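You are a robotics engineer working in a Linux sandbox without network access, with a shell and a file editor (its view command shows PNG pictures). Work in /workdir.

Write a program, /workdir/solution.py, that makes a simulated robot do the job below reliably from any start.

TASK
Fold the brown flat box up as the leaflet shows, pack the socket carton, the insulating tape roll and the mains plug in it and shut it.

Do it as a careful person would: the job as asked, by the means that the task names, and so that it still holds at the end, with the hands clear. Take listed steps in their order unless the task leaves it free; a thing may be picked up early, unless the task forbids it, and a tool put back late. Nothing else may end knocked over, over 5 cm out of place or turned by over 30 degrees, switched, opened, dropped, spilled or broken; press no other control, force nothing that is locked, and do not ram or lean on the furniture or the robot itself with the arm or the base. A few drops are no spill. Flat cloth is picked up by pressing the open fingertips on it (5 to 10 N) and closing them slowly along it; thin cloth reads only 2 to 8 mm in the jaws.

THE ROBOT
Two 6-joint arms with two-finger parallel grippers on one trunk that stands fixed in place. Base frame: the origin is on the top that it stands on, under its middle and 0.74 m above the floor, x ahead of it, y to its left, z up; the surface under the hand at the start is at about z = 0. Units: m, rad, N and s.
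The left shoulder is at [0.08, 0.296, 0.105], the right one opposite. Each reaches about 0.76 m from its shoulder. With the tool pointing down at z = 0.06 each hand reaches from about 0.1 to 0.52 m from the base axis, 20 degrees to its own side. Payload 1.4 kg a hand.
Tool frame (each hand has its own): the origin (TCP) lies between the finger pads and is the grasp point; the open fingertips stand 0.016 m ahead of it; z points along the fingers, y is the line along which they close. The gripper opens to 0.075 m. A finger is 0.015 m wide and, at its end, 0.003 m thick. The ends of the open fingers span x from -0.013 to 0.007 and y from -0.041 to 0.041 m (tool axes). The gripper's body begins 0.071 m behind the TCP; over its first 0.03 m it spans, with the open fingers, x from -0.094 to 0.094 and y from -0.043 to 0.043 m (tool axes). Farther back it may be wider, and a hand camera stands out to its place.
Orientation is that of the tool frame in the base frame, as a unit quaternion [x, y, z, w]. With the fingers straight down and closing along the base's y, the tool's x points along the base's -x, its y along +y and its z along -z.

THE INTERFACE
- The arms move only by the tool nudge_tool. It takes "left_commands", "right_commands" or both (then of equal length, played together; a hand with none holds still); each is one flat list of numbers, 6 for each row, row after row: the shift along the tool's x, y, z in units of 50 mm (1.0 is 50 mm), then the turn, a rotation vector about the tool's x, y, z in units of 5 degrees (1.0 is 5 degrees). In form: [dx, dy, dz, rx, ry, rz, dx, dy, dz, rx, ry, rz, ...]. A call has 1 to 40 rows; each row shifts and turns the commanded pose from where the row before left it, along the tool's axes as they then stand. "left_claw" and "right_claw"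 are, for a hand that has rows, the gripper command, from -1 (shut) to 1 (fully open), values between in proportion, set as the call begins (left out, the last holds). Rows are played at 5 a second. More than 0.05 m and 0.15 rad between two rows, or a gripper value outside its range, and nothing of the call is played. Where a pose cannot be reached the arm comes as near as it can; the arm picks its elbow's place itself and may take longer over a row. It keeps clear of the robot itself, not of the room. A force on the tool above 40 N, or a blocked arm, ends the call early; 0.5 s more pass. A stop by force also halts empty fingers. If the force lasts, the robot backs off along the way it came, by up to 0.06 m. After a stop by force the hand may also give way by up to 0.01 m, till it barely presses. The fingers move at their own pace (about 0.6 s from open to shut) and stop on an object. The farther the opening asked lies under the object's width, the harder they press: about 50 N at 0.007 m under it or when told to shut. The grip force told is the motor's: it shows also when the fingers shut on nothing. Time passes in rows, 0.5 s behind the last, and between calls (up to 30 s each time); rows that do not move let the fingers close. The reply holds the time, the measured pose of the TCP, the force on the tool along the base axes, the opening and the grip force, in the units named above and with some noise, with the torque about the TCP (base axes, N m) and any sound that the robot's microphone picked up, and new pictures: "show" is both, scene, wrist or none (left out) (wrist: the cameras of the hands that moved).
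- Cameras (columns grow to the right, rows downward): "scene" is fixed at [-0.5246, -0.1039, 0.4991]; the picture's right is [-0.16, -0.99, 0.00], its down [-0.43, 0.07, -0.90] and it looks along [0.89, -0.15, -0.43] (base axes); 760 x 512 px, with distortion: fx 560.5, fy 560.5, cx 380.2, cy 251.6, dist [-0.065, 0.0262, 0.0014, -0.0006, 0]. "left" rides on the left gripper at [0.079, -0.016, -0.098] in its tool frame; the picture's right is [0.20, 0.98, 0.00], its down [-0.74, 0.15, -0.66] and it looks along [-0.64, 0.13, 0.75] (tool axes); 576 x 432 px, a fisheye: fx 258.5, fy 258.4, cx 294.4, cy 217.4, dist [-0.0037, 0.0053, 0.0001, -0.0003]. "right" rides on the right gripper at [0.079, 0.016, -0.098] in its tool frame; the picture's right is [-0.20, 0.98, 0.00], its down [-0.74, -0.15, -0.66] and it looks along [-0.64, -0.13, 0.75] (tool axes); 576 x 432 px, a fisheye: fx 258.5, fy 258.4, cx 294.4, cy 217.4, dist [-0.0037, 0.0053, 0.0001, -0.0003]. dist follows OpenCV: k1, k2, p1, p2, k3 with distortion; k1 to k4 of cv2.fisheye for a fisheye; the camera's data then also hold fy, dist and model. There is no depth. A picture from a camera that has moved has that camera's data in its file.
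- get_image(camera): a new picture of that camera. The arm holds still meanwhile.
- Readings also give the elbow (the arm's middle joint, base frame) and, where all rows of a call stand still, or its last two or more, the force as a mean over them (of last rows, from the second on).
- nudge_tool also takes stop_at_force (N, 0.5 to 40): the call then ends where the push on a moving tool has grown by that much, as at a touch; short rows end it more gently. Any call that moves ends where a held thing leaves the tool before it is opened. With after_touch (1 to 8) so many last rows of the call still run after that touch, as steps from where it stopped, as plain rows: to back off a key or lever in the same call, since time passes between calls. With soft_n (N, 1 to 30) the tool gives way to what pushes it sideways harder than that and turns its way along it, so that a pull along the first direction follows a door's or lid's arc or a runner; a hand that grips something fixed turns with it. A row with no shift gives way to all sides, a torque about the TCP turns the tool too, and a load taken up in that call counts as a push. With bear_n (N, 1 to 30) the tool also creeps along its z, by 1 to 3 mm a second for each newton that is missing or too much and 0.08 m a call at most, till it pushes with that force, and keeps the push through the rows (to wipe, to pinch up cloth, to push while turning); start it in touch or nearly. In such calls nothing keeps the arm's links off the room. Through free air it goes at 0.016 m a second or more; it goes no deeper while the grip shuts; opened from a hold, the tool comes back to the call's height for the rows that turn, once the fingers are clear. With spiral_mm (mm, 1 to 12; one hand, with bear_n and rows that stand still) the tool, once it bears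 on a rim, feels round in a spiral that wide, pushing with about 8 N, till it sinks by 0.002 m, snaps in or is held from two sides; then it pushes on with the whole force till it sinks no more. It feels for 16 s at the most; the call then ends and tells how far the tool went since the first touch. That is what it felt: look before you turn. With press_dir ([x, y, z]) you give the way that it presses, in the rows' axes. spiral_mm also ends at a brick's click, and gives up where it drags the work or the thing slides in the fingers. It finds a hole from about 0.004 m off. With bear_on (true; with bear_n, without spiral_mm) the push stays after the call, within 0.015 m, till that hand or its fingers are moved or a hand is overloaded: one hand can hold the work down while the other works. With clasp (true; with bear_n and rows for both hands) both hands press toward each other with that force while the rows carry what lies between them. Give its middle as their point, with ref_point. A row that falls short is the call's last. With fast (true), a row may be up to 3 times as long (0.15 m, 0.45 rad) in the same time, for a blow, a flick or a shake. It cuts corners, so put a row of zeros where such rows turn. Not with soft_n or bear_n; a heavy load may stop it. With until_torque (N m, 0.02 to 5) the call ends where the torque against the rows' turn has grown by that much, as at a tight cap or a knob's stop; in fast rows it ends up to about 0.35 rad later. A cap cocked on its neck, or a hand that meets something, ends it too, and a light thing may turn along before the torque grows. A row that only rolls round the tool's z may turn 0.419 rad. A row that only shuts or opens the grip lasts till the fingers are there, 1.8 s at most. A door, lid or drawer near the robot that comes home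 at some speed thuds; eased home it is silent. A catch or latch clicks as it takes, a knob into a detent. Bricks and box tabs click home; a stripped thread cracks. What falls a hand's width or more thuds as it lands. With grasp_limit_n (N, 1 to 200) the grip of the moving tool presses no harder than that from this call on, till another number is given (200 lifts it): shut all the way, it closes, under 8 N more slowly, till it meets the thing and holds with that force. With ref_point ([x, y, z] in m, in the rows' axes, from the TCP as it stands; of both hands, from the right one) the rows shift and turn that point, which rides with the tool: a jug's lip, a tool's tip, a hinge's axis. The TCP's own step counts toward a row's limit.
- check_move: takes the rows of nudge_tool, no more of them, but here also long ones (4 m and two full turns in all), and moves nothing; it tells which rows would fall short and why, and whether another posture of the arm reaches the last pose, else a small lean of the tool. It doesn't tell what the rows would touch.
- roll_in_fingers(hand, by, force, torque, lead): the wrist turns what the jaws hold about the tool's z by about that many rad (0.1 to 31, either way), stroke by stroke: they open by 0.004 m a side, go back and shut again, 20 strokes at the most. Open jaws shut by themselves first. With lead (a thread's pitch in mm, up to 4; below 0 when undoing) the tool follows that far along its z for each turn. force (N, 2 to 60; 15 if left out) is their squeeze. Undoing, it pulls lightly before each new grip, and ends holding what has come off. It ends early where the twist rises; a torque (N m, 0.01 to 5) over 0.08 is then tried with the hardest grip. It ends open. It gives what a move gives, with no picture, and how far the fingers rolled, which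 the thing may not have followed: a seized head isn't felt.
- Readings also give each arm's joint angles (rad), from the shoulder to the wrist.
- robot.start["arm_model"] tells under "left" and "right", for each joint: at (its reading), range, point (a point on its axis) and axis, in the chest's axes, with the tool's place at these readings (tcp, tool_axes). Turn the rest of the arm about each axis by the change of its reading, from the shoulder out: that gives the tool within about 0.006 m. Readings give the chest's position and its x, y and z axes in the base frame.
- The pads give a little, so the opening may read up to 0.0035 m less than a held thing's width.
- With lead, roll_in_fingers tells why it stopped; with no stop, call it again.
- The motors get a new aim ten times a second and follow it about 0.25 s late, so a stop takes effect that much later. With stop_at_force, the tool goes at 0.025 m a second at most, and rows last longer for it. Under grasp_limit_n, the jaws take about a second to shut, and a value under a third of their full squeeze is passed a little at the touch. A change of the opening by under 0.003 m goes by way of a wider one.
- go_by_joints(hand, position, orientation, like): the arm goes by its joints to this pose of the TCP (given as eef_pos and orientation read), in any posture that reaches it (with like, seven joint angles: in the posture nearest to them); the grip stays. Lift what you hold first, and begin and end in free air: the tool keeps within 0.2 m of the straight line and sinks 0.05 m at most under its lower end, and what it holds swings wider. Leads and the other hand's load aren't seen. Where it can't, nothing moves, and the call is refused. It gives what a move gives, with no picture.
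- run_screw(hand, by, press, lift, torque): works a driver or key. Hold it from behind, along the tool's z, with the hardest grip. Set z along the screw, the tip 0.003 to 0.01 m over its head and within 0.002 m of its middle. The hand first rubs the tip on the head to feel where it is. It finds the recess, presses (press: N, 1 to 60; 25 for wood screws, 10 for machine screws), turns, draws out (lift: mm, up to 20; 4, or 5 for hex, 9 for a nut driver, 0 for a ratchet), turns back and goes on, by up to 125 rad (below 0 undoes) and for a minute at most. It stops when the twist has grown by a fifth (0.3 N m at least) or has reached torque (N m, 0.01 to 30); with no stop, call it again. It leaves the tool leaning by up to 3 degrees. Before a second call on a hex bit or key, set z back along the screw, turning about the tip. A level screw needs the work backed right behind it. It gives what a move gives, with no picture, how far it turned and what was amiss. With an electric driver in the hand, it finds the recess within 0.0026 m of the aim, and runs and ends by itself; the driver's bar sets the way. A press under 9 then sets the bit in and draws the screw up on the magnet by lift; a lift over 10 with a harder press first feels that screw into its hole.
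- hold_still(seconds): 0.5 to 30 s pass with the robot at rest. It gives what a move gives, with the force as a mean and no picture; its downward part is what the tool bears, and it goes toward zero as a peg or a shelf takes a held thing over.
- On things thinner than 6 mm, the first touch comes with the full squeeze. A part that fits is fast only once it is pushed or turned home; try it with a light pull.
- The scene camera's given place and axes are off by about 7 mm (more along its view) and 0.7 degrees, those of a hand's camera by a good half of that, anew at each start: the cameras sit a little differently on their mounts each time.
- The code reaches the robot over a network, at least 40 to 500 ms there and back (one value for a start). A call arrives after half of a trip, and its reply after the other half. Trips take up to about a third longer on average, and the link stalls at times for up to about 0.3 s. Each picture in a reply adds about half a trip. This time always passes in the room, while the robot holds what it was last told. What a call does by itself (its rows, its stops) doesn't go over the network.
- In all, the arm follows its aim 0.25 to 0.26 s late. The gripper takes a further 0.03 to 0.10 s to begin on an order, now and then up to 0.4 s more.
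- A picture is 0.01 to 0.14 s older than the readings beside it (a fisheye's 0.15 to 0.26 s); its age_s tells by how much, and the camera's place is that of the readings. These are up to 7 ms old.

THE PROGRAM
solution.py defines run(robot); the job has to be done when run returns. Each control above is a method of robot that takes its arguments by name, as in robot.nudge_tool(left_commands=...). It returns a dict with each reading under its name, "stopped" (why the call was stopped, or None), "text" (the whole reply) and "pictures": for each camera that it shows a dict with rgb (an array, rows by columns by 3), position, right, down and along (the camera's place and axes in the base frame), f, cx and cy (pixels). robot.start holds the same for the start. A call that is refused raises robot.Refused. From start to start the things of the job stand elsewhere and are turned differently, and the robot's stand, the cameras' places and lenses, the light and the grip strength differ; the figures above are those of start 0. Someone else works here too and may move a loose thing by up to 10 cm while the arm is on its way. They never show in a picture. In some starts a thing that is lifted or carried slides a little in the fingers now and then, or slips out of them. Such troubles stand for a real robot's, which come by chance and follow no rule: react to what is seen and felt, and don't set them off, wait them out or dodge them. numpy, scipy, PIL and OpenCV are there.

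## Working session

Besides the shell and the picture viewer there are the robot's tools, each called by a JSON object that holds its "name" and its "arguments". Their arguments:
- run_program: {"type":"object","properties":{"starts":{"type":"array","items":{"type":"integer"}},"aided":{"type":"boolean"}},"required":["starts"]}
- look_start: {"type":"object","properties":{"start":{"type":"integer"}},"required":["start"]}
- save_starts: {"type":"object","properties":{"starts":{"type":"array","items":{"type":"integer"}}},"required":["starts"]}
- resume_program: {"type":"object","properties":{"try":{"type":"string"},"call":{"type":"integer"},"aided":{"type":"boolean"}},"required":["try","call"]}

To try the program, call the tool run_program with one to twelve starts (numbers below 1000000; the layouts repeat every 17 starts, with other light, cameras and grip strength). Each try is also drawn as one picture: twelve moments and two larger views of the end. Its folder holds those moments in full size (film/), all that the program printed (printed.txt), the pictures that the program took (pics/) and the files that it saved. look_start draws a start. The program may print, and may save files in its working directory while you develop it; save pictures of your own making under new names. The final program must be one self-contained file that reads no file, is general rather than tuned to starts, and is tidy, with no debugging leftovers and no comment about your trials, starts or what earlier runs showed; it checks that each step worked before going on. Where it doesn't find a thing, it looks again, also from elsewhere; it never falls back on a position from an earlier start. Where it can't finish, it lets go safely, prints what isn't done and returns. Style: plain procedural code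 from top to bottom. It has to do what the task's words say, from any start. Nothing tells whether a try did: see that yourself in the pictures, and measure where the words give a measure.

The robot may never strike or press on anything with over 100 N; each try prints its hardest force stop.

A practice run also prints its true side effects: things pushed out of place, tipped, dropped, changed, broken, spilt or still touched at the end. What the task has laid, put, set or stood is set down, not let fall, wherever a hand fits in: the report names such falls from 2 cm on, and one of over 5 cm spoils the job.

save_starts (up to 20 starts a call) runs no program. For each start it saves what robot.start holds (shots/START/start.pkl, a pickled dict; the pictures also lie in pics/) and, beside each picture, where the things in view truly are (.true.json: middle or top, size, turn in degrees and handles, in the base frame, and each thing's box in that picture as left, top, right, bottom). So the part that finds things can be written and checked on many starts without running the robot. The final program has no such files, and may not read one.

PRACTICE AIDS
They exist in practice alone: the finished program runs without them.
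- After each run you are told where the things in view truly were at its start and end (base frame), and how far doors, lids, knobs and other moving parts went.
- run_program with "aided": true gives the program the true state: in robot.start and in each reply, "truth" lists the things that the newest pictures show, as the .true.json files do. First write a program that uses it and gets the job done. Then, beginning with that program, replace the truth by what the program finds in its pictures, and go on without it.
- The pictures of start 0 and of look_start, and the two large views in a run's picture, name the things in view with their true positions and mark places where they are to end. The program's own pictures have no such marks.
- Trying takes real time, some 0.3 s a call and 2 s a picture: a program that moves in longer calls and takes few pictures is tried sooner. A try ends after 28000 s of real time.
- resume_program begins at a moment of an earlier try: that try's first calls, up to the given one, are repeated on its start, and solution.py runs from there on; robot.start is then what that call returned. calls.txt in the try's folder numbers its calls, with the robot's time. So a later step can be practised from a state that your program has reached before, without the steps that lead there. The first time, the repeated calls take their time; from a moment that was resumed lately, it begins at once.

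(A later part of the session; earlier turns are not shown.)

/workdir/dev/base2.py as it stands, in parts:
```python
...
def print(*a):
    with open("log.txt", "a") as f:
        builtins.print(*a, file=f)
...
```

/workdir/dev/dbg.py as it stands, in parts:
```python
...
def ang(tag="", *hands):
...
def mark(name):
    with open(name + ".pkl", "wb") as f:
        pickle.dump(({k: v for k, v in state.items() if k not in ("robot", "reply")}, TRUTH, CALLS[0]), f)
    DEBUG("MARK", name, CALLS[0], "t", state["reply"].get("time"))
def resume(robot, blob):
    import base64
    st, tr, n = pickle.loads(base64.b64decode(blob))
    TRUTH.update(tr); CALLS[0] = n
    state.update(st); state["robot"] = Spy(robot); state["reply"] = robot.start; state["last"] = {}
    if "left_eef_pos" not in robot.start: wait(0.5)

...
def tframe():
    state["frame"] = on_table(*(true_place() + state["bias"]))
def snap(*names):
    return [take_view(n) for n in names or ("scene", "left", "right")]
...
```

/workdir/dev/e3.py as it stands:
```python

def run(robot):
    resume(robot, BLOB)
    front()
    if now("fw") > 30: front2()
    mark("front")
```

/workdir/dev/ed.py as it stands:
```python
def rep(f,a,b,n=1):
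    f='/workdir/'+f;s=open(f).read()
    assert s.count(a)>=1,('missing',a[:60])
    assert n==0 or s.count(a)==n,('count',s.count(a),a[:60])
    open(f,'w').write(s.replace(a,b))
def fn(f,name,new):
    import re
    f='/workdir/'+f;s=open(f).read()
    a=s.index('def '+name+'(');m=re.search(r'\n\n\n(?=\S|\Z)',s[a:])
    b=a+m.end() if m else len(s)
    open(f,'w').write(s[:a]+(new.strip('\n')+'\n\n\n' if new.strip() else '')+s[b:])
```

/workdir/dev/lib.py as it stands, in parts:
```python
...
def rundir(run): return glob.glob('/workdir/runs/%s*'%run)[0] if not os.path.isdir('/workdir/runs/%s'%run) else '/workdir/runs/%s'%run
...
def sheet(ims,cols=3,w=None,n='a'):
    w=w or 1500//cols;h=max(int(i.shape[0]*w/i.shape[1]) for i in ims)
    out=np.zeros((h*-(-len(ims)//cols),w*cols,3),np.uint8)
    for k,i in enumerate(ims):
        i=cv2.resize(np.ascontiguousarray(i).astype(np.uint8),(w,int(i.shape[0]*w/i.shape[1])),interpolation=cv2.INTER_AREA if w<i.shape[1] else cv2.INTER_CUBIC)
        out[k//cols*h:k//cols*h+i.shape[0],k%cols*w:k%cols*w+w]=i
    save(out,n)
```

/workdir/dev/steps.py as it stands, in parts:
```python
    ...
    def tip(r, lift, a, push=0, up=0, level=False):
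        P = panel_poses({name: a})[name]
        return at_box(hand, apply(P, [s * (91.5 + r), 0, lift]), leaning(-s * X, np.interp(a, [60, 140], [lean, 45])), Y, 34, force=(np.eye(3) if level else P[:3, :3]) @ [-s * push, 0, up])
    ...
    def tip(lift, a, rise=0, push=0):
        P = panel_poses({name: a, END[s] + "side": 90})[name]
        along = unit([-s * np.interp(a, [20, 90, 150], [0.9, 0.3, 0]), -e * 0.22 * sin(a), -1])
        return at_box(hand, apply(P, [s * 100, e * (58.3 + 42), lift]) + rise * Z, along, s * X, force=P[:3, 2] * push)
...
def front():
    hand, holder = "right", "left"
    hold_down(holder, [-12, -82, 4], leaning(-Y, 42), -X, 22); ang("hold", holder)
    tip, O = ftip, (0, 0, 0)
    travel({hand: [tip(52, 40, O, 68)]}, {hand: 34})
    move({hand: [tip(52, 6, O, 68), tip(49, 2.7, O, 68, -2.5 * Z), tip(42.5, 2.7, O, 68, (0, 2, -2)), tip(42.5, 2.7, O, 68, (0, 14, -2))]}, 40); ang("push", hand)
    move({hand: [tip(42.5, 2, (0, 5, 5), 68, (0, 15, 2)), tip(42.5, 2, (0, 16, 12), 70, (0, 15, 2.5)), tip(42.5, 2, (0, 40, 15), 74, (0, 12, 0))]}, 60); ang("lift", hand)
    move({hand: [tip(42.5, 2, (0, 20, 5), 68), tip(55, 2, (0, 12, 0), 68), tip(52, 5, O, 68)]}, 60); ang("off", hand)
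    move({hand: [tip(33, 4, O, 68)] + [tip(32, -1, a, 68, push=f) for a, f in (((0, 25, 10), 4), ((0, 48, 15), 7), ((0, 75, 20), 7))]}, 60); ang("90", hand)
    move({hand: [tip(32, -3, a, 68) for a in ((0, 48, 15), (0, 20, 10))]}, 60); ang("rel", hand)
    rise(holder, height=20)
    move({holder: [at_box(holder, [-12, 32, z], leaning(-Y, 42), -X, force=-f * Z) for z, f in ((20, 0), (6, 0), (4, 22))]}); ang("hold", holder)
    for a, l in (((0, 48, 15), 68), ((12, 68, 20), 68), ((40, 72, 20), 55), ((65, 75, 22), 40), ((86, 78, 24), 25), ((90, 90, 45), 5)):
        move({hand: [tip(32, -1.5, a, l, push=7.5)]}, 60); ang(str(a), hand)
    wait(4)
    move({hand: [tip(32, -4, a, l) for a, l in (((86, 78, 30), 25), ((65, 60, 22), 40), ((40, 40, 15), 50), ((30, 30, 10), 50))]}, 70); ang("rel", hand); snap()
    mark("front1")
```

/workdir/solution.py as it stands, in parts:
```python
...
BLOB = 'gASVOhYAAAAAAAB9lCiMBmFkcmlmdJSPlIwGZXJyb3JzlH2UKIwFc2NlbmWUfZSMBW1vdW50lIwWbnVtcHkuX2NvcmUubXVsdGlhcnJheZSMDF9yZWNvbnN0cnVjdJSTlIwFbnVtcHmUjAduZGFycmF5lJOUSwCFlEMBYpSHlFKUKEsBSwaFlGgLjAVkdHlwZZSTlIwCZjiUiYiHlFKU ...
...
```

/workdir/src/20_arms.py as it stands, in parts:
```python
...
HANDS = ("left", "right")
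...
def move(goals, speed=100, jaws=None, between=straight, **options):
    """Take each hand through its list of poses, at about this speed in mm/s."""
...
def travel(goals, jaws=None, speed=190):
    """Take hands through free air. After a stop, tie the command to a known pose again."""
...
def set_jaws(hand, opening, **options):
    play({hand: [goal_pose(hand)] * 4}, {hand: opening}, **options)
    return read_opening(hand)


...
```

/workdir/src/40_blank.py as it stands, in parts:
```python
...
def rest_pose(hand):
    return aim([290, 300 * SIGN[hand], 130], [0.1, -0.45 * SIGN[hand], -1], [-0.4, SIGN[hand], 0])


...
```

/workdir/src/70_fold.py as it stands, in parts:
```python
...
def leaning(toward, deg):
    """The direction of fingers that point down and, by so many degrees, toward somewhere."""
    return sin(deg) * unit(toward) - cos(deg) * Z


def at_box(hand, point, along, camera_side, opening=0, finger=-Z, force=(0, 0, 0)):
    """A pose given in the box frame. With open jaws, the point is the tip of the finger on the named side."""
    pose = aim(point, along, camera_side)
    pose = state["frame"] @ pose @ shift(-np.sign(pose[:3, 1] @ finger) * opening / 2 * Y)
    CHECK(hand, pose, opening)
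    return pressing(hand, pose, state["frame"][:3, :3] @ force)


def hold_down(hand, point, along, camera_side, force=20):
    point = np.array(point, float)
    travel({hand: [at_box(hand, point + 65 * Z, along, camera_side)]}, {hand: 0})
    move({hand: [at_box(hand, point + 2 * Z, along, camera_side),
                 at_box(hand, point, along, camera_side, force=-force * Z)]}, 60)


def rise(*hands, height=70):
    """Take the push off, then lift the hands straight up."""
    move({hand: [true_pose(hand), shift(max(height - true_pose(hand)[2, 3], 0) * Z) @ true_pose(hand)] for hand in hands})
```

{"name": "resume_program", "arguments": {"try": "021_start2", "call": 137, "aided": true}}

```text
start 2: the program ran to its end; ended at 291 s after 21 calls; force stops 0; side effects: spares box is still touched; picture: runs/028_start2/film.png
truly, at the start (base frame, m): brown flat box middle [0.275, -0.038, 0.002], turned 93.0 degrees; socket carton middle [0.197, -0.431, 0.013], turned -90.0 degrees; brown flat box inside top [0.273, -0.038, 0.003], turned 93.0 degrees; insulating tape roll middle [0.09, 0.14, 0.009], turned -172.0 degrees; mains plug middle [0.232, 0.222, 0.01], turned 81.0 degrees; brown flat box left front ear middle [0.367, -0.147, 0.002], turned to -0.0 degrees (shut 90.0, open 0.0); brown flat box left side middle [0.28, -0.152, 0.002], turned to 0.0 degrees (shut 90.0, open 0.0); brown flat box right front ear middle [0.356, 0.081, 0.002], turned to -0.0 degrees (shut 90.0, open 0.0); brown flat box left back ear middle [0.197, -0.155, 0.002], turned to 0.0 degrees (shut 90.0, open 0.0); brown flat box right side middle [0.269, 0.076, 0.002], turned to 0.0 degrees (shut 90.0, open 0.0); brown flat box wall top middle [0.385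, -0.032, 0.002], turned to -0.0 degrees (shut 90.0, open 0.0); brown flat box inner wall middle [0.41, -0.031, 0.002], turned to -0.0 degrees (shut 90.0, open 0.0); brown flat box front wall middle [0.359, -0.033, 0.002], turned to -0.0 degrees (shut 90.0, open 0.0); brown flat box right back ear middle [0.186, 0.072, 0.002], turned to 0.0 degrees (shut 90.0, open 0.0); brown flat box left lid wing middle [0.114, -0.149, 0.002], turned to 0.0 degrees (shut 90.0, open 0.0); brown flat box back wall middle [0.191, -0.042, 0.002], turned to -0.0 degrees (shut 90.0, open 0.0)
truly, at the end (base frame, m): brown flat box middle [0.278, -0.042, 0.001], turned 0.0 degrees; socket carton middle [0.197, -0.431, 0.013], turned -90.0 degrees; brown flat box inside top [0.278, -0.04, 0.003], turned 0.0 degrees; insulating tape roll middle [0.098, 0.199, 0.009], turned -125.0 degrees; mains plug middle [0.268, 0.254, 0.01], turned 90.0 degrees; brown flat box back wall middle [0.277, 0.043, 0.001], turned to 0.2 degrees (shut 90.0, open 0.0); brown flat box inner wall middle [0.279, -0.161, 0.029], turned to 8.0 degrees (shut 90.0, open 0.0); brown flat box left back ear middle [0.206, 0.017, 0.029], turned to 87.5 degrees (shut 90.0, open 0.0); brown flat box wall top middle [0.279, -0.15, 0.006], turned to 56.2 degrees (shut 90.0, open 0.0); brown flat box right back ear middle [0.347, 0.018, 0.027], turned to 88.4 degrees (shut 90.0, open 0.0); brown flat box front wall middle [0.278, -0.126, 0.002], turned to 2.0 degrees (shut 90.0, open 0.0); brown flat box left side middle [0.181, -0.042, 0.024], turned to 77.2 degrees (shut 90.0, open 0.0); brown flat box right front ear middle [0.346, -0.107, 0.028], turned to 74.9 degrees (shut 90.0, open 0.0); brown flat box left front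 ear middle [0.209, -0.104, 0.03], turned to 81.7 degrees (shut 90.0, open 0.0); brown flat box right side middle [0.373, -0.041, 0.024], turned to 82.0 degrees (shut 90.0, open 0.0); brown flat box lid middle [0.277, 0.122, 0.002], turned to 0.0 degrees (shut 90.0, open 0.0)
truly, parts that move: brown flat box left front ear turns from 90 (shut) to 0 (open) degrees: -0 at the start, -0 to 82.8 on the way, 81.7 at the end; brown flat box left side turns from 90 (shut) to 0 (open) degrees: 0 at the start, 0 to 77.2 on the way, 77.2 at the end; brown flat box right front ear turns from 90 (shut) to 0 (open) degrees: -0 at the start, -0 to 76.8 on the way, 74.9 at the end; brown flat box left back ear turns from 90 (shut) to 0 (open) degrees: 0 at the start, 0 to 87.6 on the way, 87.5 at the end; brown flat box right side turns from 90 (shut) to 0 (open) degrees: 0 at the start, 0 to 82.1 on the way, 82 at the end; brown flat box wall top turns from 90 (shut) to 0 (open) degrees: -0 at the start, -0 to 97.2 on the way, 56.2 at the end; brown flat box inner wall turns from 90 (shut) to 0 (open) degrees: -0 at the start, -0.3 to 25.3 on the way, 8 at the end; brown flat box front wall turns from 90 (shut) to 0 (open) degrees: -0 at the start, -0 to 15.8 on the way, 2 at the end
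```

```bash
cd /workdir; ./lg
```

```text
== 028_start2
139 hold l[-16 -78 -2.7] F[-2 6 24] o0.1 | Ls=77 Rs=82 Lf=82 Rf=75 Lb=88 Rb=88 
141 push r[-1 -149 18.5] F[0 -9 2] o34.1 |  
142 lift r[-1 -125 62.7] F[-1 -2 -0] o34.0 | wt=40 iw=25 
143 off r[0 -159 22.5] F[-0 0 1] o34.0 | wt=17 iw=9 
144 90 r[0 -101 54.2] F[3 -5 -1] o34.0 | wt=73 iw=22 
145 rel r[-0 -136 32.7] F[-0 1 2] o34.1 | wt=35 iw=9 
147 hold l[-16 35 -2.5] F[-4 5 23] o0.1 |  ([0.278, -0.041, 0.001], 0.0, 0)
148 (0, 48, 15) r[1 -114 60.5] F[3 -5 -4] o34.2 | fw=11 wt=50 iw=12 
149 (12, 68, 20) r[1 -95 64.4] F[7 -9 -2] o33.9 | fw=14 wt=70 iw=17 
150 (40, 72, 20) r[1 -70 59.2] F[2 -4 -5] o34.5 | fw=16 wt=97 
151 (65, 75, 22) r[-3 -44 50.4] F[-5 -3 -2] o34.2 | Rf=77 fw=2 wt=60 iw=8 
152 (86, 78, 24) r[-1 -29 33.5] F[-4 -3 -2] o34.2 | Rf=75 wt=56 
153 (90, 90, 45) r[2 -41 12.5] F[-3 -4 -2] o34.2 |  
155 rel r[-0 -109 71.3] F[-6 4 -1] o34.2 |  ([0.278, -0.042, 0.001], 0.0, 0)
MARK front1 158 t 290.9
MARK front 158 t 290.9
```

```bash
cd /workdir/dev; python3 - <<'E'
from ed import *
rep('dev/steps.py','''    for a, l in (((0, 48, 15), 68), ((12, 68, 20), 68), ((40, 72, 20), 55), ((65, 75, 22), 40), ((86, 78, 24), 25), ((90, 90, 45), 5)):
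        move({hand: [tip(32, -1.5, a, l, push=7.5)]}, 60); ang(str(a), hand)
''','''    mark("front0")
    for a, l, f, up in (((10, 45, 12), 68, 4, 3), ((35, 50, 14), 62, 4.5, 3), ((62, 55, 16), 50, 5, 2), ((76, 70, 22), 35, 6.5, 0), ((88, 80, 26), 25, 7, 0), ((90, 90, 45), 5, 7.5, 0)):
        move({hand: [tip(30, -1.5, a, l, up * Z, f)]}, 60); ang(str(a), hand)
''')
E
cd ..; ./mk dev/e3.py runs/021_start2/turned.pkl
```

```text
(no output)
```

{"name": "resume_program", "arguments": {"try": "021_start2", "call": 137, "aided": true}}

```text
start 2: the program ran to its end; ended at 291 s after 21 calls; force stops 0; side effects: spares box is still touched; picture: runs/029_start2/film.png
truly, at the start (base frame, m): brown flat box middle [0.275, -0.038, 0.002], turned 93.0 degrees; socket carton middle [0.197, -0.431, 0.013], turned -90.0 degrees; brown flat box inside top [0.273, -0.038, 0.003], turned 93.0 degrees; insulating tape roll middle [0.09, 0.14, 0.009], turned -172.0 degrees; mains plug middle [0.232, 0.222, 0.01], turned 81.0 degrees; brown flat box left front ear middle [0.367, -0.147, 0.002], turned to -0.0 degrees (shut 90.0, open 0.0); brown flat box left side middle [0.28, -0.152, 0.002], turned to 0.0 degrees (shut 90.0, open 0.0); brown flat box right front ear middle [0.356, 0.081, 0.002], turned to -0.0 degrees (shut 90.0, open 0.0); brown flat box left back ear middle [0.197, -0.155, 0.002], turned to 0.0 degrees (shut 90.0, open 0.0); brown flat box right side middle [0.269, 0.076, 0.002], turned to 0.0 degrees (shut 90.0, open 0.0); brown flat box wall top middle [0.385, -0.032, 0.002], turned to -0.0 degrees (shut 90.0, open 0.0); brown flat box inner wall middle [0.41, -0.031, 0.002], turned to -0.0 degrees (shut 90.0, open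 0.0); brown flat box front wall middle [0.359, -0.033, 0.002], turned to -0.0 degrees (shut 90.0, open 0.0); brown flat box right back ear middle [0.186, 0.072, 0.002], turned to 0.0 degrees (shut 90.0, open 0.0); brown flat box left lid wing middle [0.114, -0.149, 0.002], turned to 0.0 degrees (shut 90.0, open 0.0); brown flat box back wall middle [0.191, -0.042, 0.002], turned to -0.0 degrees (shut 90.0, open 0.0)
truly, at the end (base frame, m): brown flat box middle [0.278, -0.042, 0.001], turned 0.0 degrees; socket carton middle [0.197, -0.431, 0.013], turned -90.0 degrees; brown flat box inside top [0.278, -0.04, 0.003], turned 0.0 degrees; insulating tape roll middle [0.098, 0.199, 0.009], turned -125.0 degrees; mains plug middle [0.268, 0.254, 0.01], turned 90.0 degrees; brown flat box back wall middle [0.278, 0.042, 0.001], turned to 0.2 degrees (shut 90.0, open 0.0); brown flat box left back ear middle [0.206, 0.017, 0.029], turned to 87.5 degrees (shut 90.0, open 0.0); brown flat box inner wall middle [0.279, -0.17, 0.021], turned to 7.4 degrees (shut 90.0, open 0.0); brown flat box wall top middle [0.279, -0.151, 0.004], turned to 35.2 degrees (shut 90.0, open 0.0); brown flat box right back ear middle [0.347, 0.017, 0.027], turned to 88.4 degrees (shut 90.0, open 0.0); brown flat box front wall middle [0.279, -0.126, 0.002], turned to -0.0 degrees (shut 90.0, open 0.0); brown flat box left side middle [0.182, -0.043, 0.024], turned to 77.1 degrees (shut 90.0, open 0.0); brown flat box right front ear middle [0.346, -0.107, 0.028], turned to 74.7 degrees (shut 90.0, open 0.0); brown flat box left front ear middle [0.21, -0.105, 0.03], turned to 81.5 degrees (shut 90.0, open 0.0); brown flat box right side middle [0.373, -0.041, 0.024], turned to 82.0 degrees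 (shut 90.0, open 0.0); brown flat box lid middle [0.277, 0.121, 0.002], turned to 0.0 degrees (shut 90.0, open 0.0)
truly, parts that move: brown flat box left front ear turns from 90 (shut) to 0 (open) degrees: -0 at the start, -0 to 81.6 on the way, 81.5 at the end; brown flat box left side turns from 90 (shut) to 0 (open) degrees: 0 at the start, 0 to 77.2 on the way, 77.1 at the end; brown flat box right front ear turns from 90 (shut) to 0 (open) degrees: -0 at the start, -0 to 74.8 on the way, 74.7 at the end; brown flat box left back ear turns from 90 (shut) to 0 (open) degrees: 0 at the start, 0 to 87.6 on the way, 87.5 at the end; brown flat box right side turns from 90 (shut) to 0 (open) degrees: 0 at the start, 0 to 82.1 on the way, 82 at the end; brown flat box wall top turns from 90 (shut) to 0 (open) degrees: -0 at the start, -0 to 75 on the way, 35.2 at the end; brown flat box inner wall turns from 90 (shut) to 0 (open) degrees: -0 at the start, -0.3 to 24.6 on the way, 7.4 at the end; brown flat box front wall turns from 90 (shut) to 0 (open) degrees: -0 at the start, -0 to 11.3 on the way, -0 at the end
```

```bash
cd /workdir; ./lg
```

```text
== 029_start2
139 hold l[-15 -78 -4.1] F[-3 8 24] o0.1 | Ls=77 Rs=82 Lf=82 Rf=75 Lb=88 Rb=88 
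141 push r[-1 -149 18.4] F[-2 -10 3] o34.1 |  
142 lift r[-1 -124 63.7] F[5 -11 -2] o34.0 | wt=43 iw=25 
143 off r[0 -158 23.1] F[-1 -1 4] o34.0 | wt=19 iw=9 
144 90 r[-0 -101 54.1] F[6 -7 -2] o34.0 | wt=75 iw=21 
145 rel r[-1 -136 32.4] F[-1 3 1] o34.0 | wt=35 iw=9 
147 hold l[-15 34 -1.9] F[-2 8 24] o0.1 |  ([0.278, -0.042, 0.001], 0.0, 0)
MARK front0 147 t 275.9
148 (10, 45, 12) r[3 -112 70.1] F[2 -2 1] o34.1 | fw=11 wt=55 iw=13 
149 (35, 50, 14) r[-2 -81 93.5] F[6 -5 -1] o33.9 | fw=-0 wt=35 iw=7 
150 (62, 55, 16) r[-3 -47 83.4] F[1 -2 -1] o33.9 |  
151 (76, 70, 22) r[-1 -33 52.1] F[3 -0 -0] o33.9 |  
152 (88, 80, 26) r[-1 -30 30.5] F[-3 -2 -1] o33.9 |  
153 (90, 90, 45) r[2 -43 14.4] F[-5 -5 -0] o33.9 |  
155 rel r[0 -109 71.5] F[-4 2 0] o33.9 |  
MARK front1 158 t 291.2
MARK front 158 t 291.2
```

```bash
cd /workdir/dev; python3 - <<'E'
from ed import *
rep('dev/steps.py','''    move({hand: [tip(32, -15, rest, 30, (0, 0, 0), 0, 48, Y)]}, 70, {hand: 48})
    for a, l, f in (((65, 65, 25), 25, 3), ((82, 78, 32), 20, 6), ((90, 88, 40), 12, 7)):
        move({hand: [tip(32, -2, a, l, (0, 0, 0), f, 48, Y)]}, 60); ang(str(a), hand)
''','''    move({hand: [at_box(hand, [0, -150, 30], leaning(Y, 25), -X, 48, Y)]}, 70, {hand: 48})
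    for a, l, f, up in (((5, 55, 14), 25, 4, 1), ((30, 62, 16), 25, 7, 2), ((55, 65, 18), 22, 7, 1), ((75, 70, 22), 18, 8, 0), ((86, 78, 28), 15, 8, 0), ((90, 88, 40), 10, 8, 0)):
        move({hand: [tip(27, -2, a, l, up * Z, f, 48, Y)]}, 60); ang(str(a), hand)
''')
open('e3.py','w').write('''def run(robot):
    resume(robot, BLOB)
    front2()
    mark("front")
''')
E
cd ..; ./mk dev/e3.py runs/029_start2/front0.pkl
```

```text
Traceback (most recent call last):
  File "<stdin>", line 2, in <module>
  File "/workdir/dev/ed.py", line 3, in rep
    assert s.count(a)>=1,('missing',a[:60])
           ^^^^^^^^^^^^^
AssertionError: ('missing', '    move({hand: [tip(32, -15, rest, 30, (0, 0, 0), 0, 48, Y)')
```

{"name": "resume_program", "arguments": {"try": "029_start2", "call": 147, "aided": true}}

```text
start 2: the program ran to its end; ended at 314 s after 21 calls; force stops 0; side effects: spares box is still touched; spares box inner is still touched; picture: runs/030_start2/film.png
truly, at the start (base frame, m): brown flat box middle [0.275, -0.038, 0.002], turned 93.0 degrees; socket carton middle [0.197, -0.431, 0.013], turned -90.0 degrees; brown flat box inside top [0.273, -0.038, 0.003], turned 93.0 degrees; insulating tape roll middle [0.09, 0.14, 0.009], turned -172.0 degrees; mains plug middle [0.232, 0.222, 0.01], turned 81.0 degrees; brown flat box left front ear middle [0.367, -0.147, 0.002], turned to -0.0 degrees (shut 90.0, open 0.0); brown flat box left side middle [0.28, -0.152, 0.002], turned to 0.0 degrees (shut 90.0, open 0.0); brown flat box right front ear middle [0.356, 0.081, 0.002], turned to -0.0 degrees (shut 90.0, open 0.0); brown flat box left back ear middle [0.197, -0.155, 0.002], turned to 0.0 degrees (shut 90.0, open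 0.0); brown flat box right side middle [0.269, 0.076, 0.002], turned to 0.0 degrees (shut 90.0, open 0.0); brown flat box wall top middle [0.385, -0.032, 0.002], turned to -0.0 degrees (shut 90.0, open 0.0); brown flat box inner wall middle [0.41, -0.031, 0.002], turned to -0.0 degrees (shut 90.0, open 0.0); brown flat box front wall middle [0.359, -0.033, 0.002], turned to -0.0 degrees (shut 90.0, open 0.0); brown flat box right back ear middle [0.186, 0.072, 0.002], turned to 0.0 degrees (shut 90.0, open 0.0); brown flat box left lid wing middle [0.114, -0.149, 0.002], turned to 0.0 degrees (shut 90.0, open 0.0); brown flat box back wall middle [0.191, -0.042, 0.002], turned to -0.0 degrees (shut 90.0, open 0.0)
truly, at the end (base frame, m): brown flat box middle [0.282, -0.059, 0.001], turned 1.0 degrees; socket carton middle [0.197, -0.431, 0.013], turned -90.0 degrees; brown flat box inside top [0.282, -0.057, 0.003], turned 1.0 degrees; insulating tape roll middle [0.098, 0.199, 0.009], turned -125.0 degrees; mains plug middle [0.268, 0.254, 0.01], turned 90.0 degrees; brown flat box back wall middle [0.281, 0.026, 0.002], turned to 0.8 degrees (shut 90.0, open 0.0); brown flat box inner wall middle [0.284, -0.168, 0.046], turned to 16.4 degrees (shut 90.0, open 0.0); brown flat box left back ear middle [0.212, 0.0, 0.027], turned to 87.3 degrees (shut 90.0, open 0.0); brown flat box wall top middle [0.284, -0.163, 0.021], turned to 44.5 degrees (shut 90.0, open 0.0); brown flat box front wall middle [0.283, -0.141, 0.01], turned to 21.7 degrees (shut 90.0, open 0.0); brown flat box right back ear middle [0.351, 0.001, 0.027], turned to 88.2 degrees (shut 90.0, open 0.0); brown flat box left front ear middle [0.216, -0.122, 0.028], turned to 81.7 degrees (shut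 90.0, open 0.0); brown flat box right front ear middle [0.351, -0.123, 0.028], turned to 74.9 degrees (shut 90.0, open 0.0); brown flat box left side middle [0.188, -0.06, 0.024], turned to 81.7 degrees (shut 90.0, open 0.0); brown flat box lid middle [0.28, 0.105, 0.002], turned to -0.2 degrees (shut 90.0, open 0.0); brown flat box right side middle [0.377, -0.057, 0.024], turned to 81.7 degrees (shut 90.0, open 0.0)
truly, parts that move: brown flat box left front ear turns from 90 (shut) to 0 (open) degrees: -0 at the start, -0 to 103.2 on the way, 81.7 at the end; brown flat box left side turns from 90 (shut) to 0 (open) degrees: 0 at the start, 0 to 90.4 on the way, 81.7 at the end; brown flat box right front ear turns from 90 (shut) to 0 (open) degrees: -0 at the start, -0 to 103.9 on the way, 74.9 at the end; brown flat box left back ear turns from 90 (shut) to 0 (open) degrees: 0 at the start, 0 to 87.6 on the way, 87.3 at the end; brown flat box right side turns from 90 (shut) to 0 (open) degrees: 0 at the start, 0 to 90 on the way, 81.7 at the end; brown flat box wall top turns from 90 (shut) to 0 (open) degrees: -0 at the start, -0 to 96.6 on the way, 44.5 at the end; brown flat box inner wall turns from 90 (shut) to 0 (open) degrees: -0 at the start, -0.3 to 38.1 on the way, 16.4 at the end; brown flat box front wall turns from 90 (shut) to 0 (open) degrees: -0 at the start, -0 to 87.9 on the way, 21.7 at the end
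```

```bash
cd /workdir; ./lg
```

```text
== 030_start2
149 hold l[-13 -78 -3.7] F[-3 7 24] o0.0 | Ls=77 Rs=82 Lf=81 Rf=74 Lb=87 Rb=88 fw=2 wt=36 iw=9 ([0.282, -0.057, 0.002], 1.0, 0)
151 push r[-2 -133 27.8] F[-3 2 2] o33.9 |  ([0.282, -0.058, 0.002], 1.0, 0)
152 lift r[1 -124 56.5] F[2 -6 -4] o33.8 | fw=17 wt=54 iw=11 
153 off r[0 -159 22.2] F[0 0 2] o34.0 | fw=4 wt=35 iw=9 ([0.282, -0.058, 0.002], 1.0, 1)
154 90 r[2 -102 60.1] F[6 -9 0] o34.0 | fw=33 wt=76 iw=15 ([0.282, -0.058, 0.002], 1.0, 0)
155 rel r[-1 -136 31.7] F[-6 5 2] o34.0 | fw=13 wt=37 iw=9 ([0.282, -0.058, 0.002], 1.0, 1)
157 hold l[-14 35 -1.0] F[-1 5 27] o0.0 |  ([0.282, -0.058, 0.001], 1.0, 0)
MARK front0 157 t 298.1
158 (10, 45, 12) r[2 -113 67.1] F[-2 -1 -3] o34.1 | fw=31 wt=47 bw=3 ([0.282, -0.058, 0.004], 1.0, 3)
159 (35, 50, 14) r[1 -84 88.4] F[2 -5 -4] o34.0 | Rs=78 Rf=77 fw=49 wt=56 iw=12 bw=1 ([0.282, -0.058, 0.001], 1.0, 0)
160 (62, 55, 16) r[-1 -49 83.6] F[-4 -4 -2] o34.1 | Rs=76 Lf=83 Rf=82 fw=67 wt=64 iw=14 
161 (76, 70, 22) r[-0 -26 65.5] F[-3 -1 4] o33.6 | Ls=82 Rs=82 Lf=103 Rf=104 fw=84 wt=68 iw=19 
162 (88, 80, 26) r[-0 -21 39.8] F[-4 -3 2] o33.7 | Ls=90 Rs=89 Lf=93 Rf=90 fw=88 wt=92 iw=21 
163 (90, 90, 45) r[0 -29 21.1] F[2 2 3] o33.7 | Lf=90 wt=96 iw=38 
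165 rel r[2 -107 75.3] F[-2 2 1] o33.8 | Ls=82 Rs=82 Lf=82 Rf=75 fw=22 wt=44 iw=16 ([0.282, -0.059, 0.001], 1.0, 0)
MARK front1 168 t 313.5
MARK front 168 t 313.5
```

```bash
cd /workdir/dev; cat > pv.py <<'E'
exec(open('/workdir/dev/lib.py').read())
run=rundir(sys.argv[1]); n=int(sys.argv[2]) if len(sys.argv)>2 else 3
fs=sorted(glob.glob(run+'/pics/*.png'),key=lambda p:int(os.path.basename(p).split('_')[0]))
if len(sys.argv)>3: fs=[f for f in fs if any(k in os.path.basename(f) for k in sys.argv[3].split(','))]
fs=fs[-n:]; print([os.path.basename(f) for f in fs])
sheet([np.array(Image.open(f).convert('RGB')) for f in fs],min(n,3 if n<10 else 4),w=500 if n<10 else 400)
E
python3 pv.py 030 3
```

```text
['203_scene.png', '204_left.png', '205_right.png']
```

View /workdir/v/a.png

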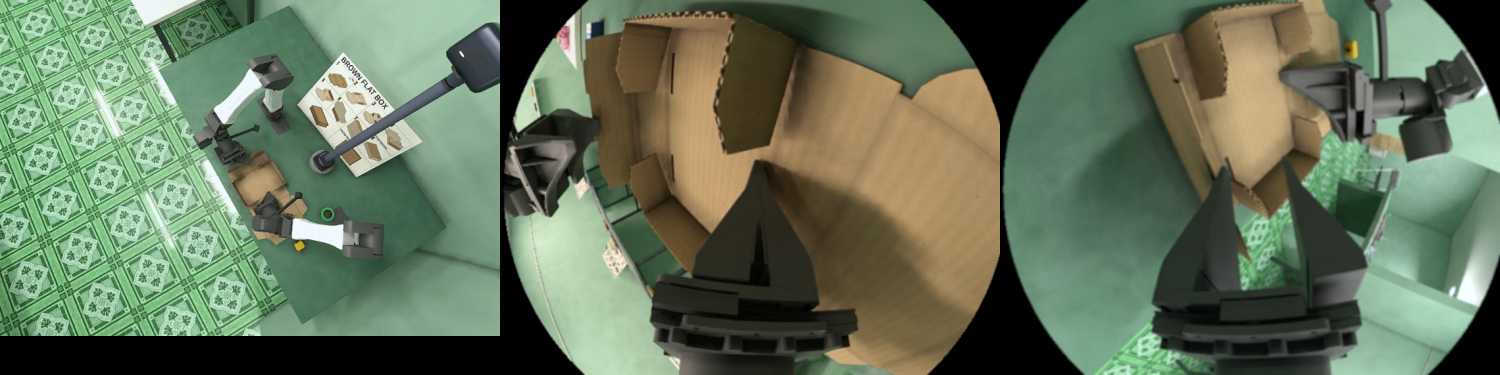

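```bash
cd /workdir/dev; python3 - <<'E'
s=open('ed.py').read().replace(r"r'\n\n\n(?=\S|\Z)'",r"r'\n\n+(?=\S|\Z)'")
open('ed.py','w').write(s)
s=open('steps.py').read()
s=s[:s.index('    for a, l, f, up in (((10, 45')]+'''
def front2():
    hand, holder, tip = "right", "left", ftip
    move({hand: [at_box(hand, [0, -150, 30], leaning(Y, 25), -X, 48, Y)]}, 70, {hand: 48})
    for a, l, f, up in (((5, 55, 14), 25, 4, 1), ((30, 62, 16), 25, 7, 2), ((55, 65, 18), 22, 7, 1), ((72, 72, 22), 18, 8, 0), ((86, 78, 28), 15, 8, 0), ((90, 88, 40), 10, 8, 0)):
        move({hand: [tip(27, -2, a, l, up * Z, f, 48, Y)]}, 60); ang(str(a), hand)
    mark("front2")
    for opening, z, f in ((42, 27, 7), (35, 22, 6), (26, 18, 4), (18, 14, 3), (0, 14, 3), (0, 14, 3)):
        move({hand: [at_box(hand, [0, -63, z], -Z, -X, max(opening, 10), -Y, -f * Z)] * 4}, 40, {hand: opening}); ang("roll", hand)
    snap("left")
    set_jaws(hand, 40); ang("open", hand)
    rise(hand, holder)
    travel({h: [rest_pose(h)] for h in HANDS}); snap(); ang("done"); tframe()

'''
open('steps.py','w').write(s)
open('e3.py','w').write('''def run(robot):
    resume(robot, BLOB)
    front2()
    mark("front")
''')
E
cd ..; ./mk dev/e3.py runs/029_start2/front0.pkl
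```

```text
(no output)
```

{"name": "resume_program", "arguments": {"try": "029_start2", "call": 147, "aided": true}}

```text
start 2: the program ran to its end; ended at 301 s after 20 calls; force stops 0; side effects: none; picture: runs/031_start2/film.png
truly, at the start (base frame, m): brown flat box middle [0.275, -0.038, 0.002], turned 93.0 degrees; socket carton middle [0.197, -0.431, 0.013], turned -90.0 degrees; brown flat box inside top [0.273, -0.038, 0.003], turned 93.0 degrees; insulating tape roll middle [0.09, 0.14, 0.009], turned -172.0 degrees; mains plug middle [0.232, 0.222, 0.01], turned 81.0 degrees; brown flat box left front ear middle [0.367, -0.147, 0.002], turned to -0.0 degrees (shut 90.0, open 0.0); brown flat box left side middle [0.28, -0.152, 0.002], turned to 0.0 degrees (shut 90.0, open 0.0); brown flat box right front ear middle [0.356, 0.081, 0.002], turned to -0.0 degrees (shut 90.0, open 0.0); brown flat box left back ear middle [0.197, -0.155, 0.002], turned to 0.0 degrees (shut 90.0, open 0.0); brown flat box right side middle [0.269, 0.076, 0.002], turned to 0.0 degrees (shut 90.0, open 0.0); brown flat box wall top middle [0.385, -0.032, 0.002], turned to -0.0 degrees (shut 90.0, open 0.0); brown flat box inner wall middle [0.41, -0.031, 0.002], turned to -0.0 degrees (shut 90.0, open 0.0); brown flat box front wall middle [0.359, -0.033, 0.002], turned to -0.0 degrees (shut 90.0, open 0.0); brown flat box right back ear middle [0.186, 0.072, 0.002], turned to 0.0 degrees (shut 90.0, open 0.0); brown flat box left lid wing middle [0.114, -0.149, 0.002], turned to 0.0 degrees (shut 90.0, open 0.0); brown flat box back wall middle [0.191, -0.042, 0.002], turned to -0.0 degrees (shut 90.0, open 0.0)
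truly, at the end (base frame, m): brown flat box middle [0.278, -0.019, 0.002], turned 1.0 degrees; socket carton middle [0.197, -0.431, 0.013], turned -90.0 degrees; brown flat box inside top [0.278, -0.017, 0.003], turned 1.0 degrees; insulating tape roll middle [0.098, 0.199, 0.009], turned -125.0 degrees; mains plug middle [0.268, 0.259, 0.01], turned 91.0 degrees; brown flat box lid flap middle [0.273, 0.219, 0.002], turned to -0.0 degrees (shut 90.0, open 0.0); brown flat box inner wall middle [0.281, -0.141, 0.027], turned to 8.8 degrees (shut 90.0, open 0.0); brown flat box lid middle [0.274, 0.145, 0.002], turned to 0.1 degrees (shut 90.0, open 0.0); brown flat box right lid wing middle [0.378, 0.15, 0.002], turned to 0.1 degrees (shut 90.0, open 0.0); brown flat box wall top middle [0.281, -0.127, 0.005], turned to 48.9 degrees (shut 90.0, open 0.0); brown flat box left lid wing middle [0.171, 0.145, 0.002], turned to 0.2 degrees (shut 90.0, open 0.0); brown flat box front wall middle [0.28, -0.103, 0.002], turned to 1.0 degrees (shut 90.0, open 0.0); brown flat box right front ear middle [0.347, -0.083, 0.028], turned to 74.5 degrees (shut 90.0, open 0.0); brown flat box left front ear middle [0.211, -0.083, 0.03], turned to 81.3 degrees (shut 90.0, open 0.0); brown flat box back wall middle [0.276, 0.066, 0.002], turned to -0.0 degrees (shut 90.0, open 0.0); brown flat box right back ear middle [0.346, 0.042, 0.027], turned to 88.6 degrees (shut 90.0, open 0.0)
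truly, parts that move: brown flat box left front ear turns from 90 (shut) to 0 (open) degrees: -0 at the start, -0 to 81.5 on the way, 81.3 at the end; brown flat box left side turns from 90 (shut) to 0 (open) degrees: 0 at the start, 0 to 77.2 on the way, 77.1 at the end; brown flat box right front ear turns from 90 (shut) to 0 (open) degrees: -0 at the start, -0 to 74.7 on the way, 74.5 at the end; brown flat box left back ear turns from 90 (shut) to 0 (open) degrees: 0 at the start, 0 to 87.5 on the way, 87.4 at the end; brown flat box right side turns from 90 (shut) to 0 (open) degrees: 0 at the start, 0 to 82 on the way, 81.8 at the end; brown flat box wall top turns from 90 (shut) to 0 (open) degrees: -0 at the start, -0 to 88.7 on the way, 48.9 at the end; brown flat box inner wall turns from 90 (shut) to 0 (open) degrees: -0 at the start, -0 to 18 on the way, 8.8 at the end; brown flat box front wall turns from 90 (shut) to 0 (open) degrees: -0 at the start, -0 to 11.7 on the way, 1 at the end
```

```bash
cd /workdir; ./lg
```

```text
== 031_start2
149 (5, 55, 14) r[-0 -131 37.7] F[-0 -3 2] o48.1 | Ls=77 Rs=82 Lf=82 Rf=75 Lb=88 Rb=88 wt=73 iw=18 
150 (30, 62, 16) r[-2 -101 54.1] F[-4 -3 -2] o48.2 | fw=7 wt=54 iw=12 
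151 (55, 65, 18) r[-3 -88 52.8] F[4 -3 1] o48.2 | wt=68 iw=15 
152 (72, 72, 22) r[-5 -86 37.3] F[-0 -5 -2] o48.3 | fw=2 wt=73 
153 (86, 78, 28) r[-7 -88 21.5] F[-3 -6 -1] o48.3 | wt=67 
154 (90, 88, 40) r[-5 -92 12.8] F[-1 -2 1] o48.2 | wt=64 
MARK front2 154 t 284.7
155 roll r[-6 -85 15.8] F[1 -9 0] o43.0 | fw=12 wt=74 
156 roll r[-6 -89 14.7] F[2 -6 3] o35.5 | fw=10 wt=77 
157 roll r[-5 -93 13.4] F[3 -5 2] o27.2 | fw=7 wt=80 
158 roll r[-5 -97 10.9] F[2 -5 2] o18.5 | fw=3 wt=85 
159 roll r[-6 -105 10.5] F[4 -6 3] o2.0 | fw=1 wt=89 iw=13 
160 roll r[-6 -105 10.5] F[4 -6 2] o2.0 |  
162 open r[-6 -88 9.1] F[2 -4 1] o40.4 | wt=81 
167 done | wt=49 iw=9 ([0.278, -0.019, 0.002], 1.0, 0)
MARK front 167 t 300.8
```

```bash
cd /workdir/dev; python3 - <<'E'
from ed import *
s=open('steps.py').read()
s=s[:s.index('    move({hand: [tip(33, 4, O, 68)]')]+'''    rise(holder, height=20)
    move({holder: [at_box(holder, [-12, 32, z], leaning(-Y, 42), -X, force=-f * Z) for z, f in ((20, 0), (6, 0), (4, 22))]}); ang("hold", holder)
    mark("front0")
    move({hand: [tip(14, 3, O, 68, 2 * Y)] + [tip(14, -1, (a, 15, 8), 68, push=f) for a, f in ((8, 5), (25, 6))]}, 60); ang("25", hand)
    move({hand: [tip(14, -1, (a, 20, 12), 65, push=f) for a, f in ((45, 4), (68, 4))]}, 60); ang("68", hand)
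    move({hand: [tip(14, -3, (a, 15, 8), 65) for a in (45, 20)] + [at_box(hand, [0, -165, 45], leaning(Y, 50), -X, 34, Y)]}, 80); ang("rel", hand)
    mark("front1")

def front2():
    hand, holder, tip = "right", "left", ftip
    move({hand: [at_box(hand, [0, -150, 45], leaning(Y, 32), -X, 48, Y)]}, 70, {hand: 48})
    for a, l, f in (((30, 18, 9), 32, (0, 1, 0)), ((50, 24, 12), 28, (0, 3, 0)), ((66, 34, 20), 24, (0, 3.5, -3)), ((70, 55, 25), 22, (0, 2.5, -6)), ((74, 72, 26), 18, (0, 2, -6)), ((86, 78, 28), 12, (0, 1, -6)), ((90, 88, 40), 8, (0, -2, -6))):
        move({hand: [tip(27, -2, a, l, f, 0, 48, Y)]}, 60); ang(str(a), hand)
    mark("front2")
'''+s[s.index('    for opening, z, f in ((42'):]
open('steps.py','w').write(s)
open('e3.py','w').write('''def run(robot):
    resume(robot, BLOB)
    front(); front2()
    mark("front")
''')
E
cd ..; ./mk dev/e3.py runs/021_start2/turned.pkl
```

```text
(no output)
```

{"name": "resume_program", "arguments": {"try": "021_start2", "call": 137, "aided": true}}

```text
start 2: the program ran to its end; ended at 302 s after 32 calls; force stops 0; side effects: none; picture: runs/032_start2/film.png
truly, at the start (base frame, m): brown flat box middle [0.275, -0.038, 0.002], turned 93.0 degrees; socket carton middle [0.197, -0.431, 0.013], turned -90.0 degrees; brown flat box inside top [0.273, -0.038, 0.003], turned 93.0 degrees; insulating tape roll middle [0.09, 0.14, 0.009], turned -172.0 degrees; mains plug middle [0.232, 0.222, 0.01], turned 81.0 degrees; brown flat box left front ear middle [0.367, -0.147, 0.002], turned to -0.0 degrees (shut 90.0, open 0.0); brown flat box left side middle [0.28, -0.152, 0.002], turned to 0.0 degrees (shut 90.0, open 0.0); brown flat box right front ear middle [0.356, 0.081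, 0.002], turned to -0.0 degrees (shut 90.0, open 0.0); brown flat box left back ear middle [0.197, -0.155, 0.002], turned to 0.0 degrees (shut 90.0, open 0.0); brown flat box right side middle [0.269, 0.076, 0.002], turned to 0.0 degrees (shut 90.0, open 0.0); brown flat box wall top middle [0.385, -0.032, 0.002], turned to -0.0 degrees (shut 90.0, open 0.0); brown flat box inner wall middle [0.41, -0.031, 0.002], turned to -0.0 degrees (shut 90.0, open 0.0); brown flat box front wall middle [0.359, -0.033, 0.002], turned to -0.0 degrees (shut 90.0, open 0.0); brown flat box right back ear middle [0.186, 0.072, 0.002], turned to 0.0 degrees (shut 90.0, open 0.0); brown flat box left lid wing middle [0.114, -0.149, 0.002], turned to 0.0 degrees (shut 90.0, open 0.0); brown flat box back wall middle [0.191, -0.042, 0.002], turned to -0.0 degrees (shut 90.0, open 0.0)
truly, at the end (base frame, m): brown flat box middle [0.278, -0.037, 0.002], turned 0.0 degrees; socket carton middle [0.197, -0.431, 0.013], turned -90.0 degrees; brown flat box inside top [0.278, -0.035, 0.003], turned 0.0 degrees; insulating tape roll middle [0.098, 0.199, 0.009], turned -125.0 degrees; mains plug middle [0.268, 0.254, 0.01], turned 90.0 degrees; brown flat box lid flap middle [0.277, 0.201, 0.002], turned to -0.0 degrees (shut 90.0, open 0.0); brown flat box inner wall middle [0.278, -0.117, 0.064], turned to 20.3 degrees (shut 90.0, open 0.0); brown flat box wall top middle [0.278, -0.126, 0.04], turned to 42.3 degrees (shut 90.0, open 0.0); brown flat box lid middle [0.277, 0.126, 0.002], turned to 0.0 degrees (shut 90.0, open 0.0); brown flat box front wall middle [0.278, -0.113, 0.019], turned to 51.7 degrees (shut 90.0, open 0.0); brown flat box right lid wing middle [0.381, 0.129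, 0.002], turned to 0.1 degrees (shut 90.0, open 0.0); brown flat box right front ear middle [0.345, -0.1, 0.028], turned to 80.9 degrees (shut 90.0, open 0.0); brown flat box left front ear middle [0.212, -0.1, 0.028], turned to 81.8 degrees (shut 90.0, open 0.0); brown flat box left lid wing middle [0.174, 0.128, 0.002], turned to 0.2 degrees (shut 90.0, open 0.0); brown flat box back wall middle [0.278, 0.047, 0.002], turned to -0.0 degrees (shut 90.0, open 0.0); brown flat box right side middle [0.373, -0.037, 0.024], turned to 81.7 degrees (shut 90.0, open 0.0)
truly, parts that move: brown flat box left front ear turns from 90 (shut) to 0 (open) degrees: -0 at the start, -0 to 109.6 on the way, 81.8 at the end; brown flat box left side turns from 90 (shut) to 0 (open) degrees: 0 at the start, 0 to 87.5 on the way, 81.7 at the end; brown flat box right front ear turns from 90 (shut) to 0 (open) degrees: -0 at the start, -0 to 109.7 on the way, 80.9 at the end; brown flat box left back ear turns from 90 (shut) to 0 (open) degrees: 0 at the start, 0 to 87.6 on the way, 87.5 at the end; brown flat box right side turns from 90 (shut) to 0 (open) degrees: 0 at the start, 0 to 87.5 on the way, 81.7 at the end; brown flat box wall top turns from 90 (shut) to 0 (open) degrees: -0 at the start, -0 to 80.6 on the way, 42.3 at the end; brown flat box inner wall turns from 90 (shut) to 0 (open) degrees: -0 at the start, -0.3 to 41.2 on the way, 20.3 at the end; brown flat box front wall turns from 90 (shut) to 0 (open) degrees: -0 at the start, -0 to 93.8 on the way, 51.7 at the end
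```

```bash
cd /workdir; ./lg
```

```text
== 032_start2
139 hold l[-15 -78 -2.8] F[-1 6 24] o0.1 | Ls=77 Rs=82 Lf=82 Rf=75 Lb=88 Rb=88 
141 push r[-1 -149 18.3] F[0 -10 2] o34.2 |  
142 lift r[-0 -125 62.9] F[2 -7 0] o34.0 | wt=41 iw=26 
143 off r[-0 -158 22.7] F[-0 -1 4] o34.0 | wt=17 iw=9 
145 hold l[-16 35 -1.2] F[-4 7 22] o0.1 |  ([0.278, -0.041, 0.001], 0.0, 0)
MARK front0 145 t 272.1
146 25 r[1 -108 56.6] F[1 -2 -4] o34.0 | fw=29 wt=24 iw=11 
147 68 r[1 -70 78.5] F[-6 2 1] o34.0 | Rs=76 Rf=82 fw=66 wt=25 
148 rel r[1 -175 30.8] F[3 -1 -1] o34.0 | Rf=75 fw=22 wt=14 iw=7 
MARK front1 148 t 278.2
150 (30, 18, 9) r[-2 -141 37.0] F[1 -3 -0] o48.0 | fw=34 wt=19 iw=10 
151 (50, 24, 12) r[-2 -114 57.8] F[2 -3 -4] o48.0 | Rs=75 Rf=78 fw=57 wt=21 
152 (66, 34, 20) r[-2 -89 63.3] F[-2 -5 1] o48.0 | Lf=85 Rf=84 fw=74 wt=26 iw=13 
153 (70, 55, 25) r[-2 -71 57.2] F[-0 -3 7] o47.8 | Lf=89 Rf=91 fw=85 wt=34 iw=17 
154 (74, 72, 26) r[-3 -60 51.2] F[-4 -5 4] o47.8 | Rs=77 Lf=106 Rf=105 fw=93 wt=41 iw=21 
155 (86, 78, 28) r[-3 -58 49.8] F[-1 -7 9] o48.1 | Lf=108 Rf=109 wt=46 iw=25 ([0.278, -0.042, 0.001], 0.0, 0)
156 (90, 88, 40) r[-3 -58 48.4] F[-4 -7 16] o47.9 | Ls=79 Rs=79 iw=32 ([0.278, -0.041, 0.001], 0.0, 0)
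MARK front2 156 t 286.7
157 roll r[-3 -54 48.1] F[2 -6 17] o41.5 | Ls=83 Rs=83 wt=50 iw=41 ([0.278, -0.042, 0.001], 0.0, 0)
158 roll r[-3 -51 46.4] F[2 -3 18] o34.4 | wt=52 
159 roll r[-2 -48 45.9] F[1 -2 20] o26.2 | Ls=85 Rs=85 fw=92 wt=54 
160 roll r[-2 -50 45.9] F[1 -1 22] o19.9 | wt=56 iw=38 
161 roll r[-2 -53 47.0] F[1 -1 22] o0.0 | Rf=106 wt=66 iw=24 
162 roll r[-2 -53 46.9] F[0 0 22] o0.0 |  
164 open r[-2 -51 46.6] F[-0 0 21] o40.0 | Ls=88 Rs=88 Lf=87 Rf=87 fw=69 wt=81 iw=27 
169 done | Ls=82? Rs=82 Lf=82 Rf=81 fw=52 wt=42 iw=20 ([0.278, -0.037, 0.002], 0.0, 0)
MARK front 169 t 302.0
```

```bash
cd /workdir/dev; python3 - <<'E'
open('e3.py','w').write('''def run(robot):
    resume(robot, BLOB)
    hand, holder, tip = "right", "left", ftip
    hold_down(holder, [-12, 32, 4], leaning(-Y, 42), -X, 22); ang("hold", holder)
    travel({hand: [at_box(hand, [0, -115, 80], leaning(Y, 25), -X, 48, Y)]}, {hand: 48})
    for a, l, f in (((52, 42, 20), 25, (0, 0, 0)), ((62, 60, 26), 22, (0, 0, -3)), ((66, 78, 32), 18, (0, 0, -4)), ((80, 82, 34), 12, (0, 0, -4)), ((88, 88, 42), 8, (0, -2, -5))):
        move({hand: [tip(29, -2, a, l, f, 0, 48, Y)]}, 60); ang(str(a), hand)
    mark("front2")
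    for opening, z, f in ((42, 25, 5), (35, 21, 4), (26, 17, 3), (18, 14, 2), (0, 14, 2), (0, 14, 2)):
        move({hand: [at_box(hand, [0, -63, z], -Z, -X, max(opening, 10), -Y, -f * Z)] * 4}, 40, {hand: opening}); ang("roll", hand)
    snap("left")
    set_jaws(hand, 40); ang("open", hand)
    rise(hand, holder)
    travel({h: [rest_pose(h)] for h in HANDS}); snap(); ang("done"); tframe()
    mark("front")
''')
E
cd ..; ./mk dev/e3.py runs/032_start2/front.pkl
```

```text
(no output)
```

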